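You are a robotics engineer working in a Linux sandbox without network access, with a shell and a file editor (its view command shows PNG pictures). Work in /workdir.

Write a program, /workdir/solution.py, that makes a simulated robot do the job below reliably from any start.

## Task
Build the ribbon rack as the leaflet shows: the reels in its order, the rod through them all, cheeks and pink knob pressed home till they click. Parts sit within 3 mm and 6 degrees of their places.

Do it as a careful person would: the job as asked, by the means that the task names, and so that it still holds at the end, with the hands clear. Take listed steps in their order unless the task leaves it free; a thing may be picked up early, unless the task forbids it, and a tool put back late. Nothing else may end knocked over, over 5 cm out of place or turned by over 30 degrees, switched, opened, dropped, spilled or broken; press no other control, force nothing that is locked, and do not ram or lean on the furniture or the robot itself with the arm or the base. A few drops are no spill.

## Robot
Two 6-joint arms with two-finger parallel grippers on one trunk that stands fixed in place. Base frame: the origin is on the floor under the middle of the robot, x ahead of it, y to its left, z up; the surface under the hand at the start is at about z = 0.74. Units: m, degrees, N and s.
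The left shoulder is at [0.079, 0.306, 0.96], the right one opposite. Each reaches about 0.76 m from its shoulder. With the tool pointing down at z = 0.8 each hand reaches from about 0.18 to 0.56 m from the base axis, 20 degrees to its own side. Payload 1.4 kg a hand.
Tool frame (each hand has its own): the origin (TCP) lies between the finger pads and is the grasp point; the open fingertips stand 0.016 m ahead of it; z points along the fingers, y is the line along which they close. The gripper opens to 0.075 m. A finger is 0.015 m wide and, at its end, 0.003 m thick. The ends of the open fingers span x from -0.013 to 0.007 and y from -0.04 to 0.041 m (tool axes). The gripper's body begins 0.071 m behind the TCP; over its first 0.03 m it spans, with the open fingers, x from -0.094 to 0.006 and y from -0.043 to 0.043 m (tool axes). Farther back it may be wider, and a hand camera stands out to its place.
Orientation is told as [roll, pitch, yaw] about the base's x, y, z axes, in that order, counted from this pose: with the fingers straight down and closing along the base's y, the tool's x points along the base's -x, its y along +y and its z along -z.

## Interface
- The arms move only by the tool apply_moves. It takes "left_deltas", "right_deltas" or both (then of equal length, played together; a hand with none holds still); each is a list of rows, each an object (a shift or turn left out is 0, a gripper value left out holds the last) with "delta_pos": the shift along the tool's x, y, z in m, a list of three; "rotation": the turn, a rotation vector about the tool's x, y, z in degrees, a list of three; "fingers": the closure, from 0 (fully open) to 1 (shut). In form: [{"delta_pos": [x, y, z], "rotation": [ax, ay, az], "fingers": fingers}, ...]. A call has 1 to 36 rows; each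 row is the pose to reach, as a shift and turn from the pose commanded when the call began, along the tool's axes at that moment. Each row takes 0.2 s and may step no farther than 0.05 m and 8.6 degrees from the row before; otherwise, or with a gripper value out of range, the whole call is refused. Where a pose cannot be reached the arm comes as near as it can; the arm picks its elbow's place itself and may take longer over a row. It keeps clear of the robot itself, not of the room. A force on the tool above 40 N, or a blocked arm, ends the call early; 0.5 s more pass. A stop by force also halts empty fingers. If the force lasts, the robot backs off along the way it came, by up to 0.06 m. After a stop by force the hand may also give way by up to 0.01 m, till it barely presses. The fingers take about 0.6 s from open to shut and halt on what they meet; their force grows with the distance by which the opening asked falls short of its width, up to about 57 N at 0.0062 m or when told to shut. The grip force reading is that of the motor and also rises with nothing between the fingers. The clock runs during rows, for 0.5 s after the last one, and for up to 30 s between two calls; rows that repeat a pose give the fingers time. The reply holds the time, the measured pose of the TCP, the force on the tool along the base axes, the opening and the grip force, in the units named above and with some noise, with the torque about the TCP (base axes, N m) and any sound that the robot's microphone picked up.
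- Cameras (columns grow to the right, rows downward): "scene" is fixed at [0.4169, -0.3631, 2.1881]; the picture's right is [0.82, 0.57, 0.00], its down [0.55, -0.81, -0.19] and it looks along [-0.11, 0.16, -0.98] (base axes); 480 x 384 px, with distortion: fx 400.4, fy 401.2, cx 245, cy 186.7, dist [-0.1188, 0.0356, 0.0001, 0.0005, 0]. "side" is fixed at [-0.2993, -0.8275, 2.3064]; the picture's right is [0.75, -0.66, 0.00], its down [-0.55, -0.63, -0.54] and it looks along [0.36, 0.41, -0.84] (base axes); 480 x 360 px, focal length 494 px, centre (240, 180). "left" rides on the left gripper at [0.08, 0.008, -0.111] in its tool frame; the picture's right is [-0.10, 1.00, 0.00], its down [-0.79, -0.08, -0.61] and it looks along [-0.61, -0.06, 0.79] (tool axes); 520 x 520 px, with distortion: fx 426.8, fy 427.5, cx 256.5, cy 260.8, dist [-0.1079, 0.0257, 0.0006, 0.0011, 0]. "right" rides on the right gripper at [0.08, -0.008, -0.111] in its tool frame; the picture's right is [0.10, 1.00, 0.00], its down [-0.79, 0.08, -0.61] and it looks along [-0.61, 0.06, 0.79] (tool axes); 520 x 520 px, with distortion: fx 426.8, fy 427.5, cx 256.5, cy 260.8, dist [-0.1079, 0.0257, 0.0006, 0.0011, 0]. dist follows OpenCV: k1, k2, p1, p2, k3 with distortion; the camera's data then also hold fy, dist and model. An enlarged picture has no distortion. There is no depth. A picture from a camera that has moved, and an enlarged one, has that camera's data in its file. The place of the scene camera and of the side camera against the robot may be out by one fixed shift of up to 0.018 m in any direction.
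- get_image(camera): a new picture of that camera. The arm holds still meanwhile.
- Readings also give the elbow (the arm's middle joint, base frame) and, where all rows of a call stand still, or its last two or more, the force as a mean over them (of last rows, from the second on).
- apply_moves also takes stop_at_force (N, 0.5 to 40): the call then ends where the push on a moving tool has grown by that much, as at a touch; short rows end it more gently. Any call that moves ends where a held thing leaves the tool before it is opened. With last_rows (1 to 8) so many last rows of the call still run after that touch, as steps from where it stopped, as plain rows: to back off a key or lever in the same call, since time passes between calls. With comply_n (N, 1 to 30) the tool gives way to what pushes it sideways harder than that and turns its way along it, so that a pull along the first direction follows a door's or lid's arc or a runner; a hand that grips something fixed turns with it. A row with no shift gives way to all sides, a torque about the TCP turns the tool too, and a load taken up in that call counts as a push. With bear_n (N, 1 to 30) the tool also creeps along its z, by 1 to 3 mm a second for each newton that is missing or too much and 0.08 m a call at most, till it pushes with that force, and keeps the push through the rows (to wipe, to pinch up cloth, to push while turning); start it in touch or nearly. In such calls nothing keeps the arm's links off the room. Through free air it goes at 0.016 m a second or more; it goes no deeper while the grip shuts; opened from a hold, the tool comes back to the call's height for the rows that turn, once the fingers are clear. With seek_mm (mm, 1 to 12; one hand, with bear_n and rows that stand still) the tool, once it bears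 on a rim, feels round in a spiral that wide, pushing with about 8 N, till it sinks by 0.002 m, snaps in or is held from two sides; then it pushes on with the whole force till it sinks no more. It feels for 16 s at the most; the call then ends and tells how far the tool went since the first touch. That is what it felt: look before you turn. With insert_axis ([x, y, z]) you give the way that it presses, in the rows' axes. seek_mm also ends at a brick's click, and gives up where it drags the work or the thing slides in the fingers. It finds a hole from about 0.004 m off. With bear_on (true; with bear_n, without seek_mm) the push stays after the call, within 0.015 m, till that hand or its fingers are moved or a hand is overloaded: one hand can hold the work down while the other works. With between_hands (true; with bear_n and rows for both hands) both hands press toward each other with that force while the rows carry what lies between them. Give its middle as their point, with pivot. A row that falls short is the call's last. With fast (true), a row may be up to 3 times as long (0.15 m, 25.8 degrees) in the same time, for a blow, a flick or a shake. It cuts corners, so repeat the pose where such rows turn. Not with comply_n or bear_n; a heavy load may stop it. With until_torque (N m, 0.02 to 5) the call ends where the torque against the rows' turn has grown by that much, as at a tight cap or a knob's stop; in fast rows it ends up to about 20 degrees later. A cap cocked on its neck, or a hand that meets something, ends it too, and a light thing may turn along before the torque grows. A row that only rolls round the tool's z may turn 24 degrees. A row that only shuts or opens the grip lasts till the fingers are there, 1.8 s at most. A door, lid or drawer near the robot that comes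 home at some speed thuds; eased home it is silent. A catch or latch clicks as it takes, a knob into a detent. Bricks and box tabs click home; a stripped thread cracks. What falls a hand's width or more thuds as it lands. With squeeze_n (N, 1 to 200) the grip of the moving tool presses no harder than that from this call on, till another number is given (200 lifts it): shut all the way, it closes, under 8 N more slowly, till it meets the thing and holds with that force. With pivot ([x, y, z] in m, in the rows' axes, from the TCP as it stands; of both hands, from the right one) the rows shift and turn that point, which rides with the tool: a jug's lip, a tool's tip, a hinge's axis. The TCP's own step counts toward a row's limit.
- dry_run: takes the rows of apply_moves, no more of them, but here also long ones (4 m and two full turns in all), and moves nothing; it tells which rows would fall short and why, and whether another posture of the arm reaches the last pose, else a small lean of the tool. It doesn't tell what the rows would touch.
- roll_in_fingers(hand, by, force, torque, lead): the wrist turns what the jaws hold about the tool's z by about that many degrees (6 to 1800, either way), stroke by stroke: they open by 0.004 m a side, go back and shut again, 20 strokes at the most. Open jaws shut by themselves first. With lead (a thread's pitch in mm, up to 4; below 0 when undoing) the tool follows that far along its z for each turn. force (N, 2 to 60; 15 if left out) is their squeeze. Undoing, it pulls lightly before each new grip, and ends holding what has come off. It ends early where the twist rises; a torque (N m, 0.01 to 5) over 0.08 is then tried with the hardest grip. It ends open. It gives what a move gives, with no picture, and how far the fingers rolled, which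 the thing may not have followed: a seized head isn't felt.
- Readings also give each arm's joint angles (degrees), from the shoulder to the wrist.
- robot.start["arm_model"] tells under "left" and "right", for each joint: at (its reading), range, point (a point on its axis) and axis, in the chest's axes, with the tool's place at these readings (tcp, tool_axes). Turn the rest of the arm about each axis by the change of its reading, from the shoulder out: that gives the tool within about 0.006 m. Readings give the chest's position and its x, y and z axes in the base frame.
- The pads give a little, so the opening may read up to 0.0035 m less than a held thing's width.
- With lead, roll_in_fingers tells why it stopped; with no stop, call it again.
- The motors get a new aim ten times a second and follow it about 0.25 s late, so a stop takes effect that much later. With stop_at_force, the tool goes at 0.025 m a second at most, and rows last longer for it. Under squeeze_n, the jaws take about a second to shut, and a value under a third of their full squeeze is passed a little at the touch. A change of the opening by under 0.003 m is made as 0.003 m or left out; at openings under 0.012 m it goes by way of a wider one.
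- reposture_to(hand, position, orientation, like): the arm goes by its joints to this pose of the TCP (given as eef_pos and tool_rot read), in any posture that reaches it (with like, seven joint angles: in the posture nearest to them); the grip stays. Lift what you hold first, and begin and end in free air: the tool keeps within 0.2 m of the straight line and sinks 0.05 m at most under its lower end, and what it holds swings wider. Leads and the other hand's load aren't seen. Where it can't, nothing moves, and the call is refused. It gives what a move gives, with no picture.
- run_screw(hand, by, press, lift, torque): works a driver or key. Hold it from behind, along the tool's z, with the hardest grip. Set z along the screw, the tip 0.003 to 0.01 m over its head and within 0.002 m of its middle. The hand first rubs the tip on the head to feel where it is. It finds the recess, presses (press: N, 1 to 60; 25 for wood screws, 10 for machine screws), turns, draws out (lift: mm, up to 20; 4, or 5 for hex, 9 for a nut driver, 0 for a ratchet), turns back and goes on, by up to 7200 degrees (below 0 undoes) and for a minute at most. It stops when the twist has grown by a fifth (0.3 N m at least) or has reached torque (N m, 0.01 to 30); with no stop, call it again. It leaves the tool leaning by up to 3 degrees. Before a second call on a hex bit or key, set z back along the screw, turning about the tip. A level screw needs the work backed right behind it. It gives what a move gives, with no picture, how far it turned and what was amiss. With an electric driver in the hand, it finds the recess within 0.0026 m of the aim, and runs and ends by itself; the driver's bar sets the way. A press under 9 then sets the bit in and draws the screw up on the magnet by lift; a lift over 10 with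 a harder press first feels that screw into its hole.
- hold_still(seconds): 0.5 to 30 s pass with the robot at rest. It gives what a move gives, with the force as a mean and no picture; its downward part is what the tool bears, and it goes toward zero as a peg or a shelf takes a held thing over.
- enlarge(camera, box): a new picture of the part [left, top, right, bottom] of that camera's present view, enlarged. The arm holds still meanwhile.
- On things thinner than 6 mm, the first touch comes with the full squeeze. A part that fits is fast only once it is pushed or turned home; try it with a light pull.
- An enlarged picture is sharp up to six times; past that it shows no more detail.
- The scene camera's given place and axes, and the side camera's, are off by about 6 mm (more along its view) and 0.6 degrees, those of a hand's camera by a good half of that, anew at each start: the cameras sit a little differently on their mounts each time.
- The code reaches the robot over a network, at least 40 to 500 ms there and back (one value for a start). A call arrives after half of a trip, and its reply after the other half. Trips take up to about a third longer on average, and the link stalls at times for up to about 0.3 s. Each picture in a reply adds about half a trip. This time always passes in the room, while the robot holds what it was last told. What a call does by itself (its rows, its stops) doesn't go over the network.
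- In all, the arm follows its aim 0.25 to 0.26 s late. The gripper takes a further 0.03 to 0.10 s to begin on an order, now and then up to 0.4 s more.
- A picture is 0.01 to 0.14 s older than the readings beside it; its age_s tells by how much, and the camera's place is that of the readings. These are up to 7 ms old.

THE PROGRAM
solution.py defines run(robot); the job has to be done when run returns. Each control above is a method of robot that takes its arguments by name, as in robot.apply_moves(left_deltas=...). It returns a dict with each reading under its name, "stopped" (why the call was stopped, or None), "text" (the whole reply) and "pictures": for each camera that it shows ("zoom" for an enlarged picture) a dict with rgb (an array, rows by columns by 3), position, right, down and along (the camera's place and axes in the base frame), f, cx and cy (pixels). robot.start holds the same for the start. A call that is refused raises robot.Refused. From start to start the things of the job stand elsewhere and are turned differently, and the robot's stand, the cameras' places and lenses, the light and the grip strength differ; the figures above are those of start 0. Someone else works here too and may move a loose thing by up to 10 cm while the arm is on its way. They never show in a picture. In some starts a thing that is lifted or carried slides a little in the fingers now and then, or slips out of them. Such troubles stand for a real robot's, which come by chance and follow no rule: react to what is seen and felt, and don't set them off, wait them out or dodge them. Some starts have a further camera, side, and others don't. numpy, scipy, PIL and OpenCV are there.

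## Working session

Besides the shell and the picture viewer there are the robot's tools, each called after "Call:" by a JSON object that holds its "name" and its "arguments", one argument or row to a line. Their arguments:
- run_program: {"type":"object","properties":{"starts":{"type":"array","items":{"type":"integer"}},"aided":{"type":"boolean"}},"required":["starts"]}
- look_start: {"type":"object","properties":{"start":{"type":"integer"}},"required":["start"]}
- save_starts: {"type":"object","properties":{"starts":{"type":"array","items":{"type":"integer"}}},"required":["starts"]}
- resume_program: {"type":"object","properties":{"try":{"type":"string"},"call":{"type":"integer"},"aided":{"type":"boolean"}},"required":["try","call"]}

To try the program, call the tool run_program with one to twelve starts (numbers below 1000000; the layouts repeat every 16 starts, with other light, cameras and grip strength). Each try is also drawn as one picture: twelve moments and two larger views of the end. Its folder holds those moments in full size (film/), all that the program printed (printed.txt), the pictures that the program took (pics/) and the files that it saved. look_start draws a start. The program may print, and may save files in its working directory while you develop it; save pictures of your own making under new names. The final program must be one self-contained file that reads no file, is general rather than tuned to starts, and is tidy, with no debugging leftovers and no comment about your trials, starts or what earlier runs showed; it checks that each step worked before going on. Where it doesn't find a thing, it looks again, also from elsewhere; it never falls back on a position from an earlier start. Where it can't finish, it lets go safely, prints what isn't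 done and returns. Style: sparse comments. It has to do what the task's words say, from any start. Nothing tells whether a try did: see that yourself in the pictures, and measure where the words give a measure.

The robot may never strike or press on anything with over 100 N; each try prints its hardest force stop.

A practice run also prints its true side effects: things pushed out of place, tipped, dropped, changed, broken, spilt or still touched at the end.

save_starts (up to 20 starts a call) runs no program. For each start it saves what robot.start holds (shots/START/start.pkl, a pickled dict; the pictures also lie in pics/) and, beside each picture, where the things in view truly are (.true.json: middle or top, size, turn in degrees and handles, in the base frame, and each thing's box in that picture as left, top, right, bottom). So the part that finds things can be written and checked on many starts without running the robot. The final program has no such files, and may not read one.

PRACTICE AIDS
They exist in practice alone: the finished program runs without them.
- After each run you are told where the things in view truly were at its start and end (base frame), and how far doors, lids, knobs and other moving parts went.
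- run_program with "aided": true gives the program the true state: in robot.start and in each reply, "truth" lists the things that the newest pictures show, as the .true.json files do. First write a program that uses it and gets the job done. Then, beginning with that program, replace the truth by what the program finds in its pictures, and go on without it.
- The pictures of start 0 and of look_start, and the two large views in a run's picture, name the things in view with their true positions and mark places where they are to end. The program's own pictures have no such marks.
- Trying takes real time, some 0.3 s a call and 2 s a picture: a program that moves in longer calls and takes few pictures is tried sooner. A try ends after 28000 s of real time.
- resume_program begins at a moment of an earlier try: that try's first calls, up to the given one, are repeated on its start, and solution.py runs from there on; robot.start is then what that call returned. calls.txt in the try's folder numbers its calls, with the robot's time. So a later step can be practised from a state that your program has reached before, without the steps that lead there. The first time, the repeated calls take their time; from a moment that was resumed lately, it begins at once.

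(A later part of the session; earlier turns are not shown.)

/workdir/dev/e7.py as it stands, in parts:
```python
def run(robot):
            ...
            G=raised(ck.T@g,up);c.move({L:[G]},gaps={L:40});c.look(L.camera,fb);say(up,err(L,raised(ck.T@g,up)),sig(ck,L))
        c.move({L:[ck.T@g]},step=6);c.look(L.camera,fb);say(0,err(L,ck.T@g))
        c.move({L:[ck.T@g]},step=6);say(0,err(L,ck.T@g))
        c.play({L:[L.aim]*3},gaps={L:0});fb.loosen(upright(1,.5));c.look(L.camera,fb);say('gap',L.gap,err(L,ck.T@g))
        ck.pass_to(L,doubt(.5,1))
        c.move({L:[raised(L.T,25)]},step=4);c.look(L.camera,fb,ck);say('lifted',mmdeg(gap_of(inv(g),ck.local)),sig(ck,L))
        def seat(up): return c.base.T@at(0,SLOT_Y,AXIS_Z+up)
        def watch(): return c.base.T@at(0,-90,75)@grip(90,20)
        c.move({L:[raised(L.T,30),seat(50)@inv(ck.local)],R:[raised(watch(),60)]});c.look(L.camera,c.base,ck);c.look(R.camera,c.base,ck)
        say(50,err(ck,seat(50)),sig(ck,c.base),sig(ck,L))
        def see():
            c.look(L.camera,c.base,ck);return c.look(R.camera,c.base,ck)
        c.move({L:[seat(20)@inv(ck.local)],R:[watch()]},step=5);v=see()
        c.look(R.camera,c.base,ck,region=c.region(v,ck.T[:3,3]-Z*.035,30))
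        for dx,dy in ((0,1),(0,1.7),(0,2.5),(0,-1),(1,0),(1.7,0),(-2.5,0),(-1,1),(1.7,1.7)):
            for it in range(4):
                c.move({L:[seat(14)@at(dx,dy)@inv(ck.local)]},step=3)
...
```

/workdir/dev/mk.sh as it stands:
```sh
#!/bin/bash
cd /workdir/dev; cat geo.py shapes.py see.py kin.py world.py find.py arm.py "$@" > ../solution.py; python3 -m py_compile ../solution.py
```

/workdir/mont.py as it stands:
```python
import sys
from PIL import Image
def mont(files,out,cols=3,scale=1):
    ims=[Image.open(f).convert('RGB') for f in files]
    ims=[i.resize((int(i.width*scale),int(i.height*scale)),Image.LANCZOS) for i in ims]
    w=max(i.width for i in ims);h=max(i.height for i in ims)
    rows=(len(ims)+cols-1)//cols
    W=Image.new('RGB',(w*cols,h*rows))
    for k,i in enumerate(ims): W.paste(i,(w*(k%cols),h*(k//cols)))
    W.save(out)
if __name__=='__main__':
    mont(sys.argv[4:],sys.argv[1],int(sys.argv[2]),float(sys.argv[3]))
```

```bash
cd /workdir; grep -v '^    ' runs/014*/out.txt; ls runs/014*/pics | grep zoom.png
```

```text
mount [array([ 0.2,  0.8,  6.7, -0.1, -0.2,  0. ]), array([-0.4, -1.1,  1.2,  0.2,  0.1,  0.1])]
70 [-12.2   3.7  -1.8  -2.2  -2.1   2.3] [0.4 0.3 0.5 0.4 0.7 0.3]
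25 [ 3.4 -1.1  1.5 -0.3  0.3  0.5] [0.3 0.2 0.4 0.3 0.7 0.3]
0 [-1.2 -0.7  0.   0.2 -0.2  0.2]
0 [-0.4  0.6 -0.2 -0.1 -0.2  0.2]
gap 9.6 [-0.6 -0.   0.5 -0.1 -0.1  0.1]
lifted [-0.7  0.1  0.2  0.2 -0.3  0.6] [0.4 0.2 0.5 0.2 1.1 0.4]
50 [ 4.9 27.5  2.3  6.5 -0.2  1.6] [4.1 3.2 2.5 0.4 1.2 0.5] [0.4 0.2 0.4 0.2 1.  0.3]
0 1 3 [ 0.4 -3.  13.  -0.9 -0.2 -0.1] -> [-3.6 -5.3 14.  -1.3 -1.3 -0.4] [ 0.6 -0.9  5.4]
0 1.7 3 [ 0.3 -2.8 15.3 -0.6 -0.3  0.2] -> [ 1.2 -3.2 14.7 -0.8 -0.8  0.4] [-3.2  0.   8.4]
0 2.5 3 [ 2.  -0.6 17.6 -0.6 -0.7  0. ] -> [ 4.6 -1.5 17.1 -0.8 -1.9  0.2] [-2.5 -0.5  9.3]
0 -1 2 [ 0.1 -1.4 12.1  0.   0.3  0.2] -> [ 0.3 -1.1  9.4  0.1  0.2  0.3] [-1.1 -1.   6.7]
1 0 3 [ 0.2 -0.2 11.2 -0.1  0.3  0.3] -> [ 0.9 -0.4  7.2 -0.1  0.1  0.1] [ 0.5 -0.8  1.7]
1.7 0 3 [ 2.5 -0.4 12.1 -0.1 -0.2  0.1] -> [ 2.1 -0.   9.8 -0.1 -0.2  0.2] [-2.6 -0.2  5.3]
-2.5 0 3 [-3.6  0.2 10.2  0.1  0.2 -0. ] -> [-2.9  0.6  7.5  0.2  0.1  0.3] [-0.6 -0.8  4.2]
-1 1 3 [-2.1  1.4 11.2  0.1  0.2  0.3] -> [-1.   1.2  7.3  0.  -0.1  0.4] [-0.9 -1.3  3.2]
1.7 1.7 3 [ 3.   1.3 14.8 -0.3 -0.1  0.2] -> [ 5.3  1.4 10.7 -0.3 -1.   0.3] [-0.2 -1.5  4.2]
003_zoom.png
004_zoom.png
005_zoom.png
030_zoom.png
```

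View /workdir/runs/014_start13/film.png

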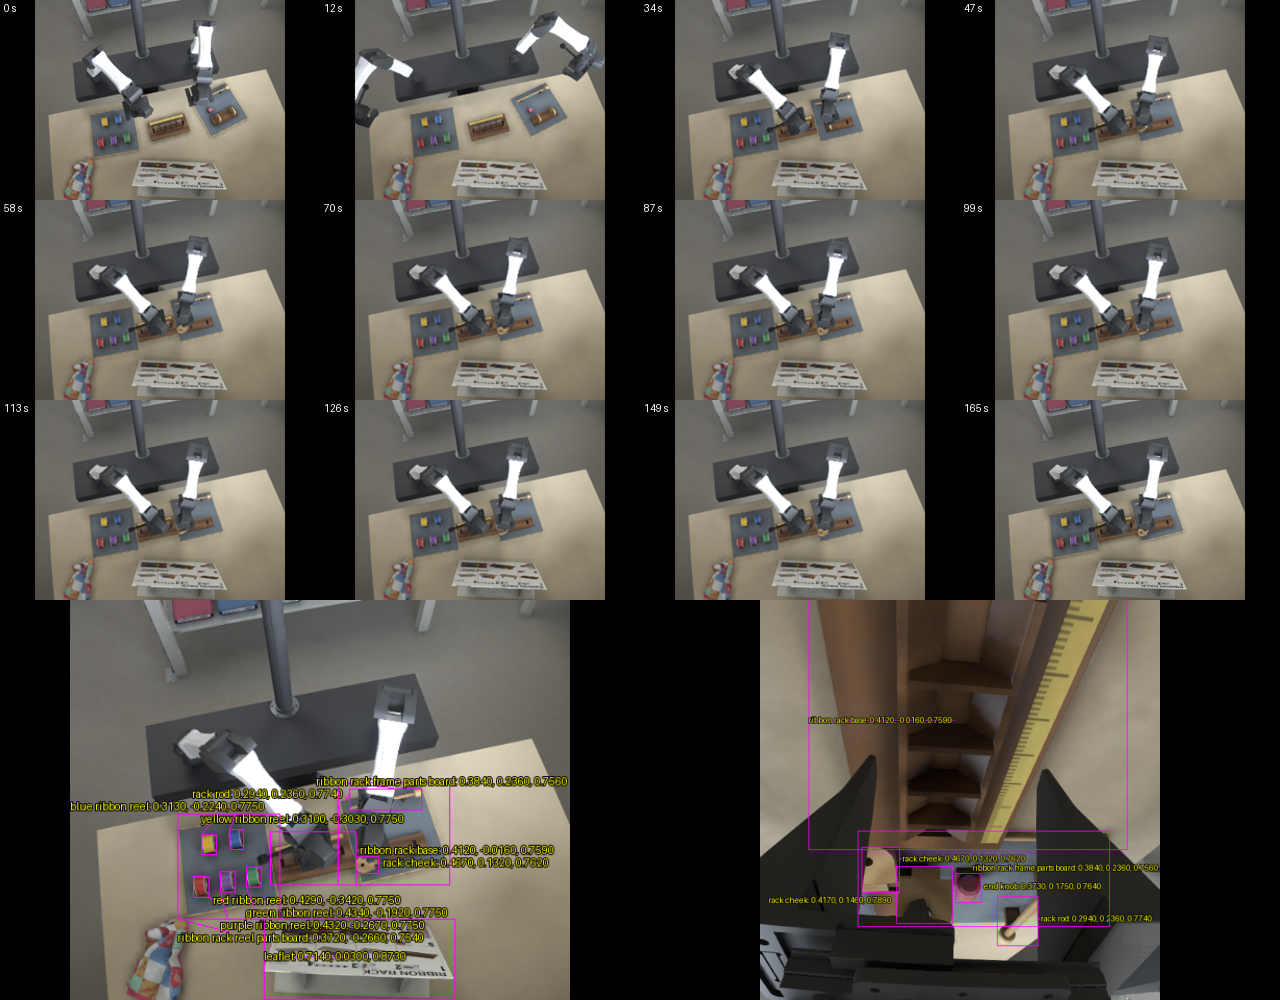

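```bash
cd /workdir/dev; sed -i 's/L:\[raised(L.T,30),seat(50)@inv(ck.local)\]/L:[raised(L.T,60),seat(85)@inv(ck.local),seat(50)@inv(ck.local)]/' e7.py; ./mk.sh cell.py dbg.py e7.py
```

```text
(no output)
```

Call:
{"name": "run_program", "arguments": {
  "starts": [13],
  "aided": true
}}

```text
start 13: the program ran to its end; ended at 165 s after 136 calls; force stops 0; side effects: none; picture: runs/015_start13/film.png
truly, at the start (base frame, m): ribbon rack base middle [0.418, 0.056, 0.759], turned -87.0 degrees; red ribbon reel middle [0.429, -0.339, 0.775], turned -2.0 degrees; yellow ribbon reel middle [0.31, -0.3, 0.775], turned -2.0 degrees; green ribbon reel middle [0.435, -0.189, 0.775], turned -1.0 degrees; blue ribbon reel middle [0.313, -0.22, 0.775], turned -2.0 degrees; purple ribbon reel middle [0.432, -0.264, 0.775], turned -2.0 degrees; rack rod middle [0.283, 0.368, 0.774], turned 13.0 degrees; rack cheek middle [0.42, 0.447, 0.782], turned -77.0 degrees; rack cheek middle [0.442, 0.349, 0.782], turned -77.0 degrees; end knob middle [0.374, 0.323, 0.764], turned 13.0 degrees; ribbon rack frame parts board middle [0.373, 0.385, 0.756], turned -77.0 degrees; ribbon rack reel parts board middle [0.372, -0.262, 0.754], turned -92.0 degrees; leaflet middle [0.714, 0.03, 0.873], turned -106.0 degrees
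truly, at the end (base frame, m): ribbon rack base middle [0.418, 0.056, 0.759], turned -87.0 degrees; red ribbon reel middle [0.429, -0.339, 0.775], turned -2.0 degrees; yellow ribbon reel middle [0.31, -0.3, 0.775], turned -2.0 degrees; green ribbon reel middle [0.435, -0.189, 0.775], turned -1.0 degrees; blue ribbon reel middle [0.313, -0.22, 0.775], turned -2.0 degrees; purple ribbon reel middle [0.432, -0.264, 0.775], turned -2.0 degrees; rack rod middle [0.283, 0.368, 0.774], turned 13.0 degrees; rack cheek middle [0.37, 0.264, 0.772], turned -83.0 degrees; rack cheek middle [0.442, 0.349, 0.782], turned -77.0 degrees; end knob middle [0.374, 0.323, 0.764], turned 13.0 degrees; ribbon rack reel parts board middle [0.372, -0.262, 0.754], turned -92.0 degrees; ribbon rack frame parts board middle [0.373, 0.385, 0.756], turned -77.0 degrees; leaflet middle [0.714, 0.03, 0.873], turned -106.0 degrees
```

```bash
cd /workdir; grep -v '^    ' runs/015*/out.txt | tail -11; python3 mont.py pics/m1.png 1 1.4 runs/015*/pics/030_zoom.png
```

```text
  ! 19 ['stopped in row 12 (left hand): the held thing left the tool; the commanded pose is now the measured one']
50 [ 0.4 63.6 37.6  0.2 -0.6  1.9] [0.6 0.5 0.6 0.3 0.9 0.4] [0.4 0.2 0.4 0.2 0.9 0.4]
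0 1 3 [-0.3 -0.3 14.4  0.1  0.1 -0.2] -> [ 0.1 -0.1  8.4  0.1  0.1 -0.1] [-0.2 -0.9  2.3]
0 1.7 3 [ 0.1  2.2 13.3 -0.   0.   0.1] -> [ 1.7  1.3  9.  -0.2 -0.3  0.1] [0.3 0.1 1.2]
0 2.5 3 [ 0.8  2.  14.2 -0.1  0.   0.2] -> [ 0.1  2.4  8.2 -0.1 -0.1  0.2] [ 0.7 -0.8  1.7]
0 -1 3 [ 1.8 -1.8 15.3 -0.3 -0.2  0.1] -> [ 0.3 -2.3  7.4 -0.3 -0.2 -0. ] [-0.3  1.   2.1]
1 0 3 [ 1.4 -1.7 14.3 -0.3 -0.1 -0.2] -> [ 0.5 -1.3  7.4 -0.1 -0.1 -0.2] [ 0.2 -0.3  1.9]
1.7 0 3 [ 1.5 -0.5 13.6 -0.  -0.1 -0.1] -> [ 1.6 -0.4  6.8 -0.  -0.2 -0.1] [ 0.3 -1.4  2. ]
-2.5 0 3 [-3.6  1.4 11.   0.2  0.5 -0. ] -> [-0.4 -0.6  9.7 -0.2 -0.3 -0. ] [0.7 0.8 2.7]
-1 1 3 [ 1.  -2.4 15.6 -0.6 -0.4 -0.1] -> [-0.3 -0.   8.5 -0.1 -0.3  0.1] [ 0.  -0.8  2.1]
1.7 1.7 3 [ 2.9  3.1 14.2  0.1  0.2  0.3] -> [ 3.1  0.2  8.1 -0.1 -0.1 -0.1] [ 1.5 -0.1  2.1]Traceback (most recent call last):
  File "/workdir/mont.py", line 12, in <module>
    mont(sys.argv[4:],sys.argv[1],int(sys.argv[2]),float(sys.argv[3]))
    ~~~~^^^^^^^^^^^^^^^^^^^^^^^^^^^^^^^^^^^^^^^^^^^^^^^^^^^^^^^^^^^^^^
  File "/workdir/mont.py", line 4, in mont
    ims=[Image.open(f).convert('RGB') for f in files]
         ~~~~~~~~~~^^^
    fp = builtins.open(filename, "rb")
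FileNotFoundError: [Errno 2] No such file or directory: 'runs/015*/pics/030_zoom.png'
```

View /workdir/pics/m1.png

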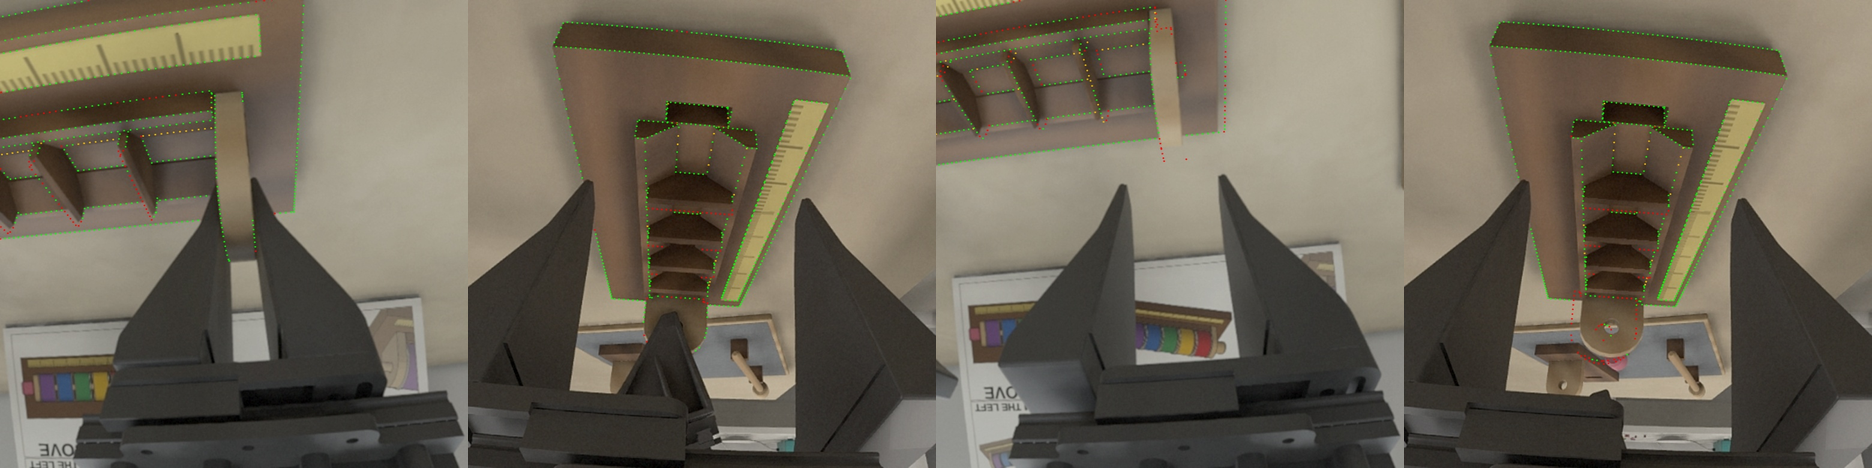

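```bash
cd /workdir; R=runs/015_start13; ls $R/film; grep -n "left the tool" -B6 -A6 $R/out.txt; python3 -c "
import pickle
L=pickle.load(open('$R/log.pkl','rb'))
print(L[19][2]['text']); print(L[19][2]['stopped'], L[19][2]['pictures'].keys())
for i,(n,k,r) in enumerate(L[:30]):
    for t in r.get('truth',[]):
      if t['name']=='rack cheek' and i>16 and t['centre'][0]<.43: print(i,t)
"; python3 mont.py pics/m1.png 2 1.5 $R/film/$(ls $R/film | sed -n 5p) $R/film/$(ls $R/film | tail -1)
```

```text
00_0s.png
01_10s.png
02_28s.png
03_43s.png
04_53s.png
05_65s.png
06_83s.png
07_96s.png
08_109s.png
09_123s.png
10_148s.png
11_165s.png
16-0 [-0.2 -0.5 -0.2  0.  -0.1 -0. ]
17-    16 left: frame board=0.62 cheek=0.48 cheek=0.77 moved [-0.1 -0.2  0.1  0.   0.   0.1] 0.2s
18-gap 9.6 [-0.5 -0.3  0.6  0.2 -0.1  0.1]
19-    18 left: frame board=0.63 cheek=0.75 moved [ 0.7  0.3  0.7  0.1 -0.1 -0.1] 0.2s
20-    18 left: cheek=0.74 moved [ 0.1 -0.  -0.1  0.3 -0.5  0.5] 0.1s
21-lifted [-0.6  0.2  0.4  0.5 -0.4  0.6] [0.4 0.2 0.4 0.2 0.9 0.4]
22:  ! 19 ['stopped in row 12 (left hand): the held thing left the tool; the commanded pose is now the measured one']
23-    22 left: base=0.88 moved [ 2.4 -2.4 -1.4 -0.1  0.2 -0.1] 0.2s
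24-    22 left: cheek=0.00 moved [-0.  0.  0. -0.  0.  0.] 0.0s
25-    23 right: base=0.87 moved [ 2.7 -5.1 -2.8 -0.9 -0.4 -1.2] 0.1s
26-    23 right:  moved [0. 0. 0. 0. 0. 0.] 0.0s
27-50 [ 0.4 63.6 37.6  0.2 -0.6  1.9] [0.6 0.5 0.6 0.3 0.9 0.4] [0.4 0.2 0.4 0.2 0.9 0.4]
28-    26 left: base=0.86 moved [ 1.4 -0.5  0.9 -0.2 -0.2 -0. ] 0.2s
time_s: 32.1
left_eef_pos: [0.413, 0.21, 0.8789]
left_tool_rot: [-1.6, -17.2, 4.8]
left_contact_force: [0.2, 0.9, -0.8]
left_ft_torque: [0.01, -0.01, 0.02]
left_finger_gap: 0.0
left_finger_force: 44.7
left_joint angles: [14.0, 17.5, 0.0, 107.2, 38.5, 93.9, 18.0]
left_elbow: [0.1559, 0.2759, 1.212]
right_eef_pos: [0.3434, -0.2641, 0.9064]
right_tool_rot: [6.4, -10.7, 36.1]
right_contact_force: [-0.5, -0.7, 0.2]
right_ft_torque: [-0.01, -0.01, 0.0]
right_finger_gap: 0.0749
right_finger_force: 0.1
right_joint angles: [5.4, 7.9, 0.0, 112.2, 54.0, 79.1, -30.8]
right_elbow: [0.1161, -0.2949, 1.2209]
left joints allow a turn about the tool's z of: [140.0, -100.0]
right joints allow a turn about the tool's z of: [160.0, -90.0]
chest position: [0.0, -0.0001, 0.9602]
chest axes: [[1.0, 0.0, 0.0], [0.0, 1.0, 0.0], [0.0, 0.0, 1.0]]
stopped in row 12 (left hand): the held thing left the tool; the commanded pose is now the measured one
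stopped in row 12 (left hand): the held thing left the tool; the commanded pose is now the measured one dict_keys([])
17 {'name': 'rack cheek', 'centre': [0.419, 0.446, 0.802], 'size': [0.01, 0.048, 0.064], 'yaw': -77.0, 'tilt': 1, 'foot_top_z': [0.77, 0.835]}
18 {'name': 'rack cheek', 'centre': [0.419, 0.446, 0.802], 'size': [0.01, 0.048, 0.064], 'yaw': -77.0, 'tilt': 1, 'foot_top_z': [0.77, 0.835]}
19 {'name': 'rack cheek', 'centre': [0.37, 0.264, 0.772], 'size': [0.01, 0.048, 0.064], 'yaw': -83.0, 'tilt': 90, 'foot_top_z': [0.748, 0.796]}
20 {'name': 'rack cheek', 'centre': [0.37, 0.264, 0.772], 'size': [0.01, 0.048, 0.064], 'yaw': -83.0, 'tilt': 90, 'foot_top_z': [0.748, 0.796]}
21 {'name': 'rack cheek', 'centre': [0.37, 0.264, 0.772], 'size': [0.01, 0.048, 0.064], 'yaw': -83.0, 'tilt': 90, 'foot_top_z': [0.748, 0.796]}
22 {'name': 'rack cheek', 'centre': [0.37, 0.264, 0.772], 'size': [0.01, 0.048, 0.064], 'yaw': -83.0, 'tilt': 90, 'foot_top_z': [0.748, 0.796]}
23 {'name': 'rack cheek', 'centre': [0.37, 0.264, 0.772], 'size': [0.01, 0.048, 0.064], 'yaw': -83.0, 'tilt': 90, 'foot_top_z': [0.748, 0.796]}
24 {'name': 'rack cheek', 'centre': [0.37, 0.264, 0.772], 'size': [0.01, 0.048, 0.064], 'yaw': -83.0, 'tilt': 90, 'foot_top_z': [0.748, 0.796]}
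25 {'name': 'rack cheek', 'centre': [0.37, 0.264, 0.772], 'size': [0.01, 0.048, 0.064], 'yaw': -83.0, 'tilt': 90, 'foot_top_z': [0.748, 0.796]}
26 {'name': 'rack cheek', 'centre': [0.37, 0.264, 0.772], 'size': [0.01, 0.048, 0.064], 'yaw': -83.0, 'tilt': 90, 'foot_top_z': [0.748, 0.796]}
27 {'name': 'rack cheek', 'centre': [0.37, 0.264, 0.772], 'size': [0.01, 0.048, 0.064], 'yaw': -83.0, 'tilt': 90, 'foot_top_z': [0.748, 0.796]}
28 {'name': 'rack cheek', 'centre': [0.37, 0.264, 0.772], 'size': [0.01, 0.048, 0.064], 'yaw': -83.0, 'tilt': 90, 'foot_top_z': [0.748, 0.796]}
29 {'name': 'rack cheek', 'centre': [0.37, 0.264, 0.772], 'size': [0.01, 0.048, 0.064], 'yaw': -83.0, 'tilt': 90, 'foot_top_z': [0.748, 0.796]}
```

View /workdir/pics/m1.png

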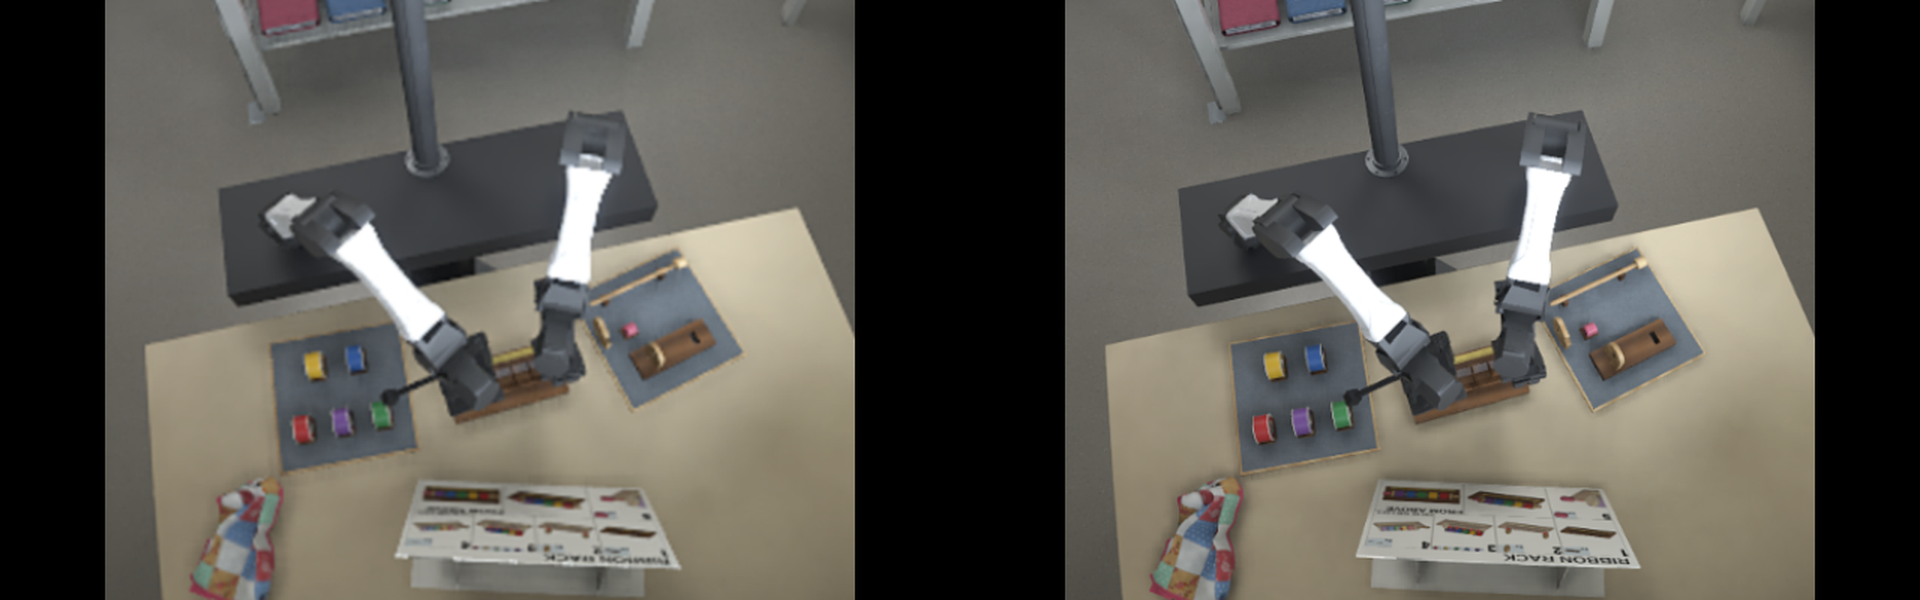

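```bash
cd /workdir; ls dev; wc -l dev/*.py; cat dev/mk.sh
```

```text
arm.py
cell.py
dbg.py
e1.py
e2.py
e3.py
e4.py
e5.py
e6.py
e7.py
find.py
fing.json
fing.py
geo.py
kin.py
lib0.py
mk.sh
mod0.py
obs_frame.pkl
obs_frame2.pkl
obs_reels.pkl
par.json
par.py
reach.py
rec.py
see.py
shapes.py
t1.py
t10.py
t11.py
t12.py
t13.py
t14.py
t15.py
t16.py
t2.py
t3.py
t4.py
t5.py
t6.py
t7.py
t8.py
t9.py
tools.py
world.py
  176 dev/arm.py
   58 dev/cell.py
   33 dev/dbg.py
   23 dev/e1.py
   30 dev/e2.py
   18 dev/e3.py
   18 dev/e4.py
   22 dev/e5.py
   38 dev/e6.py
   32 dev/e7.py
   52 dev/find.py
   87 dev/fing.py
  137 dev/geo.py
   45 dev/kin.py
   39 dev/lib0.py
    7 dev/mod0.py
   79 dev/par.py
   27 dev/reach.py
   50 dev/rec.py
  141 dev/see.py
   86 dev/shapes.py
   20 dev/t1.py
   13 dev/t10.py
    8 dev/t11.py
   13 dev/t12.py
    5 dev/t13.py
   22 dev/t14.py
    9 dev/t15.py
   21 dev/t16.py
   13 dev/t2.py
   13 dev/t3.py
   15 dev/t4.py
   15 dev/t5.py
   26 dev/t6.py
    9 dev/t7.py
   26 dev/t8.py
   16 dev/t9.py
   52 dev/tools.py
  166 dev/world.py
 1660 total
#!/bin/bash
cd /workdir/dev; cat geo.py shapes.py see.py kin.py world.py find.py arm.py "$@" > ../solution.py; python3 -m py_compile ../solution.py
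```

```bash
cd /workdir/dev; cat geo.py shapes.py
```

```text
from functools import lru_cache

import numpy as np
import cv2
from scipy.spatial import ConvexHull
from scipy.spatial.transform import Rotation

MM = 0.001
DEG = np.pi / 180
X, Y, Z = np.eye(3)


# ---------------------------------------------------------------- geometry

def unit(v):
    return np.asarray(v, float) / np.linalg.norm(v)


def turn(vector):
    return cv2.Rodrigues(np.asarray(vector, float))[0]


def turn_of(matrix):
    return Rotation.from_matrix(matrix[:3, :3]).as_rotvec()


def pose(position=(0, 0, 0), rotation=None):
    T = np.eye(4)
    T[:3, 3] = position
    if rotation is not None:
        T[:3, :3] = rotation
    return T


def inv(T):
    return pose(-T[:3, :3].T @ T[:3, 3], T[:3, :3].T)


def apply(T, points):
    return np.asarray(points, float) @ T[:3, :3].T + T[:3, 3]


def spin(axis, degrees):
    return pose(rotation=turn(unit(axis) * degrees * DEG))


def flat(x, y, yaw, z=0.0):
    return pose((x, y, z), turn(Z * yaw))


def yaw_of(T):
    return np.arctan2(T[1, 0] - T[0, 1], T[0, 0] + T[1, 1])


def nudge(step):
    return pose(step[:3], turn(step[3:]))


def gap_of(A, B):
    """Shift and turn from pose A to pose B, along A's axes."""
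    D = inv(A) @ B
    return np.r_[D[:3, 3], turn_of(D)]


def adjoint(T):
    R = T[:3, :3]
    return np.block([[R, np.cross(T[:3, 3], R.T).T], [np.zeros((3, 3)), R]])


def at(x=0.0, y=0.0, z=0.0):
    return pose(np.array([x, y, z]) * MM)


def square_up(matrix):
    U, _, V = np.linalg.svd(matrix)
    return U @ V


class Solid:
    """A convex piece of one material, less any convex holes."""

    def __init__(self, points, material, holes=(), tracked=True):
        self.points = np.asarray(points, float) * MM
        self.material, self.holes, self.tracked = material, holes, tracked
        hull = ConvexHull(self.points)
        planes = hull.equations
        self.planes = planes[np.unique(planes.round(5) + 0.0, axis=0, return_index=True)[1]]
        ends, normals = [], []
        for i, (corners, around) in enumerate(zip(hull.simplices, hull.neighbors)):
            for k, j in enumerate(around):
                if j > i and planes[i, :3] @ planes[j, :3] < 0.9999:
                    ends.append(self.points[np.delete(corners, k)])
                    normals.append([planes[i, :3], planes[j, :3]])
        self.ends, self.normals = np.array(ends), np.array(normals)
        self.sharp = (self.normals[:, 0] * self.normals[:, 1]).sum(1) < 0.85
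        self.centre = (self.points.min(0) + self.points.max(0)) / 2
        self.radius = np.linalg.norm(self.points - self.centre, axis=1).max()

    def span(self, eye, rays):
        rate = rays @ self.planes[:, :3].T
        rate[np.abs(rate) < 1e-12] = 1e-12
        t = -(self.planes[:, :3] @ eye + self.planes[:, 3]) / rate
        enter, leave = np.where(rate < 0, t, -np.inf), np.where(rate > 0, t, np.inf)
        return enter.max(1), leave.min(1), self.planes[enter.argmax(1), :3], self.planes[leave.argmin(1), :3]

    def cast(self, eye, rays):
        near, far, normal, _ = self.span(eye, rays)
        for hole in self.holes:
            h_near, h_far, _, h_normal = hole.span(eye, rays)
            inside = (h_near <= near + 1e-6) & (near < h_far)
            near = np.where(inside, h_far, near)
            normal = np.where(inside[:, None], -h_normal, normal)
        return np.where((near < far - 1e-6) & (near > 0), near, np.inf), normal

    def outline(self, eye):
        facing = ((eye - self.ends[:, :1]) * self.normals).sum(2) > 0
        keep = np.where(self.sharp, facing.any(1), facing[:, 0] != facing[:, 1])
        return np.concatenate([self.ends[keep]] + [h.ends[h.sharp] for h in self.holes])


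def box(x, y, z):
    return [(a, b, c) for a in x for b in y for c in z]


def slab(profile, y):
    """An x-z profile drawn out along y."""
    return [(a, b, c) for a, c in profile for b in y]


def lathe(profile, sides=32):
    """A profile of (y, radius) turned about y."""
    angles = np.arange(sides) * 2 * np.pi / sides
    return [(r * np.cos(a), y, r * np.sin(a)) for y, r in profile for a in angles]


def both(half):
    return -half, half
# ---------------------------------------------------------------- the kit, in mm
# Axes of the base and the boards: x away from the robot, y to the left, z up from the table.
# Every part has its origin on the rod's axis, which is its y.

COLOURS = {'table': (185, 168, 135), 'felt': (92, 100, 110), 'pine': (200, 160, 105), 'walnut': (115, 75, 52),
           'ruler': (215, 195, 100), 'pink': (200, 85, 115), 'card': (200, 195, 180), 'hand': (48, 48, 48),
           'red': (175, 40, 42), 'yellow': (205, 160, 35), 'green': (55, 130, 65), 'blue': (50, 100, 175),
           'purple': (115, 60, 150), 'unknown': (170, 160, 140), 'masked': (128, 128, 128)}
MATERIALS = list(COLOURS)
TONES = np.log(np.array(list(COLOURS.values())) + 8.0)

TABLE_Z = 0.74
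ORDER = ['red', 'yellow', 'green', 'blue', 'purple']
AXIS_Z, SLOT_Y, PITCH = 51, 89, 33.9
CRADLES = {'red': (60, -75), 'purple': (60, 0), 'green': (60, 75), 'yellow': (-60, -40), 'blue': (-60, 40)}


def shifted(points, x=0, y=0, z=0):
    return np.array(points, float) + [x, y, z]


def bore(y0, y1, radius, material):
    return Solid(lathe([(min(y0, y1) - 0.001, radius), (max(y0, y1) + 0.001, radius)], 20), material)


def base_solids():
    slots = [Solid(box(both(13.3), (s * 83.7, s * 94.3), (7, 20.001)), 'walnut') for s in (-1, 1)]
    wedges = [slab([(s * 7.7, 20), (s * 21, 30.8), (s * 25.2, 30.8), (s * 25.2, 20)], both(83.4)) for s in (-1, 1)]
    dividers = [shifted(box(both(20), both(1.5), (20, 39)), y=k * PITCH) for k in (-1.5, -0.5, 0.5, 1.5)]
    return [Solid(box(both(55), both(115), (3, 20)), 'walnut', slots),
            Solid(box((-51, -37), both(101.5), (20, 20.2)), 'ruler')] + [Solid(p, 'walnut') for p in wedges + dividers]


def board_solids():
    return [Solid(box(both(135), both(135), (0, 8)), 'pine'), Solid(box(both(130), both(130), (8, 8.3)), 'felt')]


def frame_board_solids():
    slots = [Solid(shifted(box(both(13.8), both(5.8), (9, 22.301)), 60, y), 'walnut') for y in (-50, 50)]
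    return board_solids() + [Solid(box((30, 90), both(85), (8, 22.3)), 'walnut', slots),
                             Solid(box((-25, 1), (-75, -45), (8, 16)), 'walnut', tracked=False)] + \
        [Solid(shifted(box(both(10), both(5), (8, 32)), -90, y), 'walnut') for y in (-75, 60)]


def reel_board_solids():
    solids = board_solids()
    for x, y in CRADLES.values():
        for s in (-1, 1):
            solids += [Solid(shifted(box(both(23), (s * 15.5, s * 18.7), (8, 26)), x, y), 'walnut'),
                       Solid(shifted(box((s * 17, s * 25), both(15.5), (8, 18)), x, y), 'walnut', tracked=False)]
    return solids


def cheek_solids():
    arc = [(24 * np.cos(a), 21 * np.sin(a)) for a in np.linspace(0, np.pi, 11)]
    return [Solid(slab(arc + [(-24, -31), (24, -31)], both(4.9)), 'pine', [bore(-4.9, 4.9, 6, 'pine')]),
            Solid(box(both(13), both(4.9), (-43, -31)), 'pine')]


def reel_solids(colour):
    def disc(y0, y1, radius, material, hole):
        return Solid(lathe([(y0, radius), (y1, radius)]), material, [bore(y0, y1, hole, material)])
    return [disc(-13.4, 13.4, 25.5, colour, 8)] + \
        [solid for s in (-1, 1) for solid in (disc(s * 13.4, s * 15, 26, 'card', 8), disc(s * 15, s * 15.1, 21, colour, 12.5))]


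def rod_solids():
    return [Solid(lathe([(-216.5, 2), (-207.5, 5), (-10.5, 5)], 20), 'pine'),
            Solid(lathe([(-10.5, 10.5), (-9, 12), (7.5, 12), (10.5, 9)], 24), 'pine')]


def knob_solids():
    return [Solid(lathe([(-12, 9.6), (-9.5, 12), (9.5, 12), (12, 9.6)], 24), 'pink', [bore(-5, 12, 5.5, 'pink')])]


@lru_cache(maxsize=None)
def hand_solids(gap, mirror):
    """The gripper in its tool frame; only the fingers' outlines are exact."""
    rings = [box((-6.2, 5.8), (0, 2.8), (16,)), box((-26.2, 5.9), (0, 7.5), (-10.8,)),
             box((-72, 6.4), (5, 23.5), (-50.6,)), box((-86.7, 6.6), (4.6, 24.7), (-61.5,))]
    fingers = [Solid(shifted(a + b, y=gap / 2) * [1, s, 1], 'hand') for s in (-1, 1) for a, b in zip(rings, rings[1:])]
    return fingers + [Solid(shifted(box((-20, 4.6), (-35.1, 24.7), (-69, -61.9)), y=gap / 2) * [1, mirror, 1], 'hand'),
                      Solid(box((-94, -2.2), both(48), (-90, -69)), 'hand', tracked=False),
                      Solid(box((-80, -8), both(36), (-200, -90)), 'masked', tracked=False)]
```

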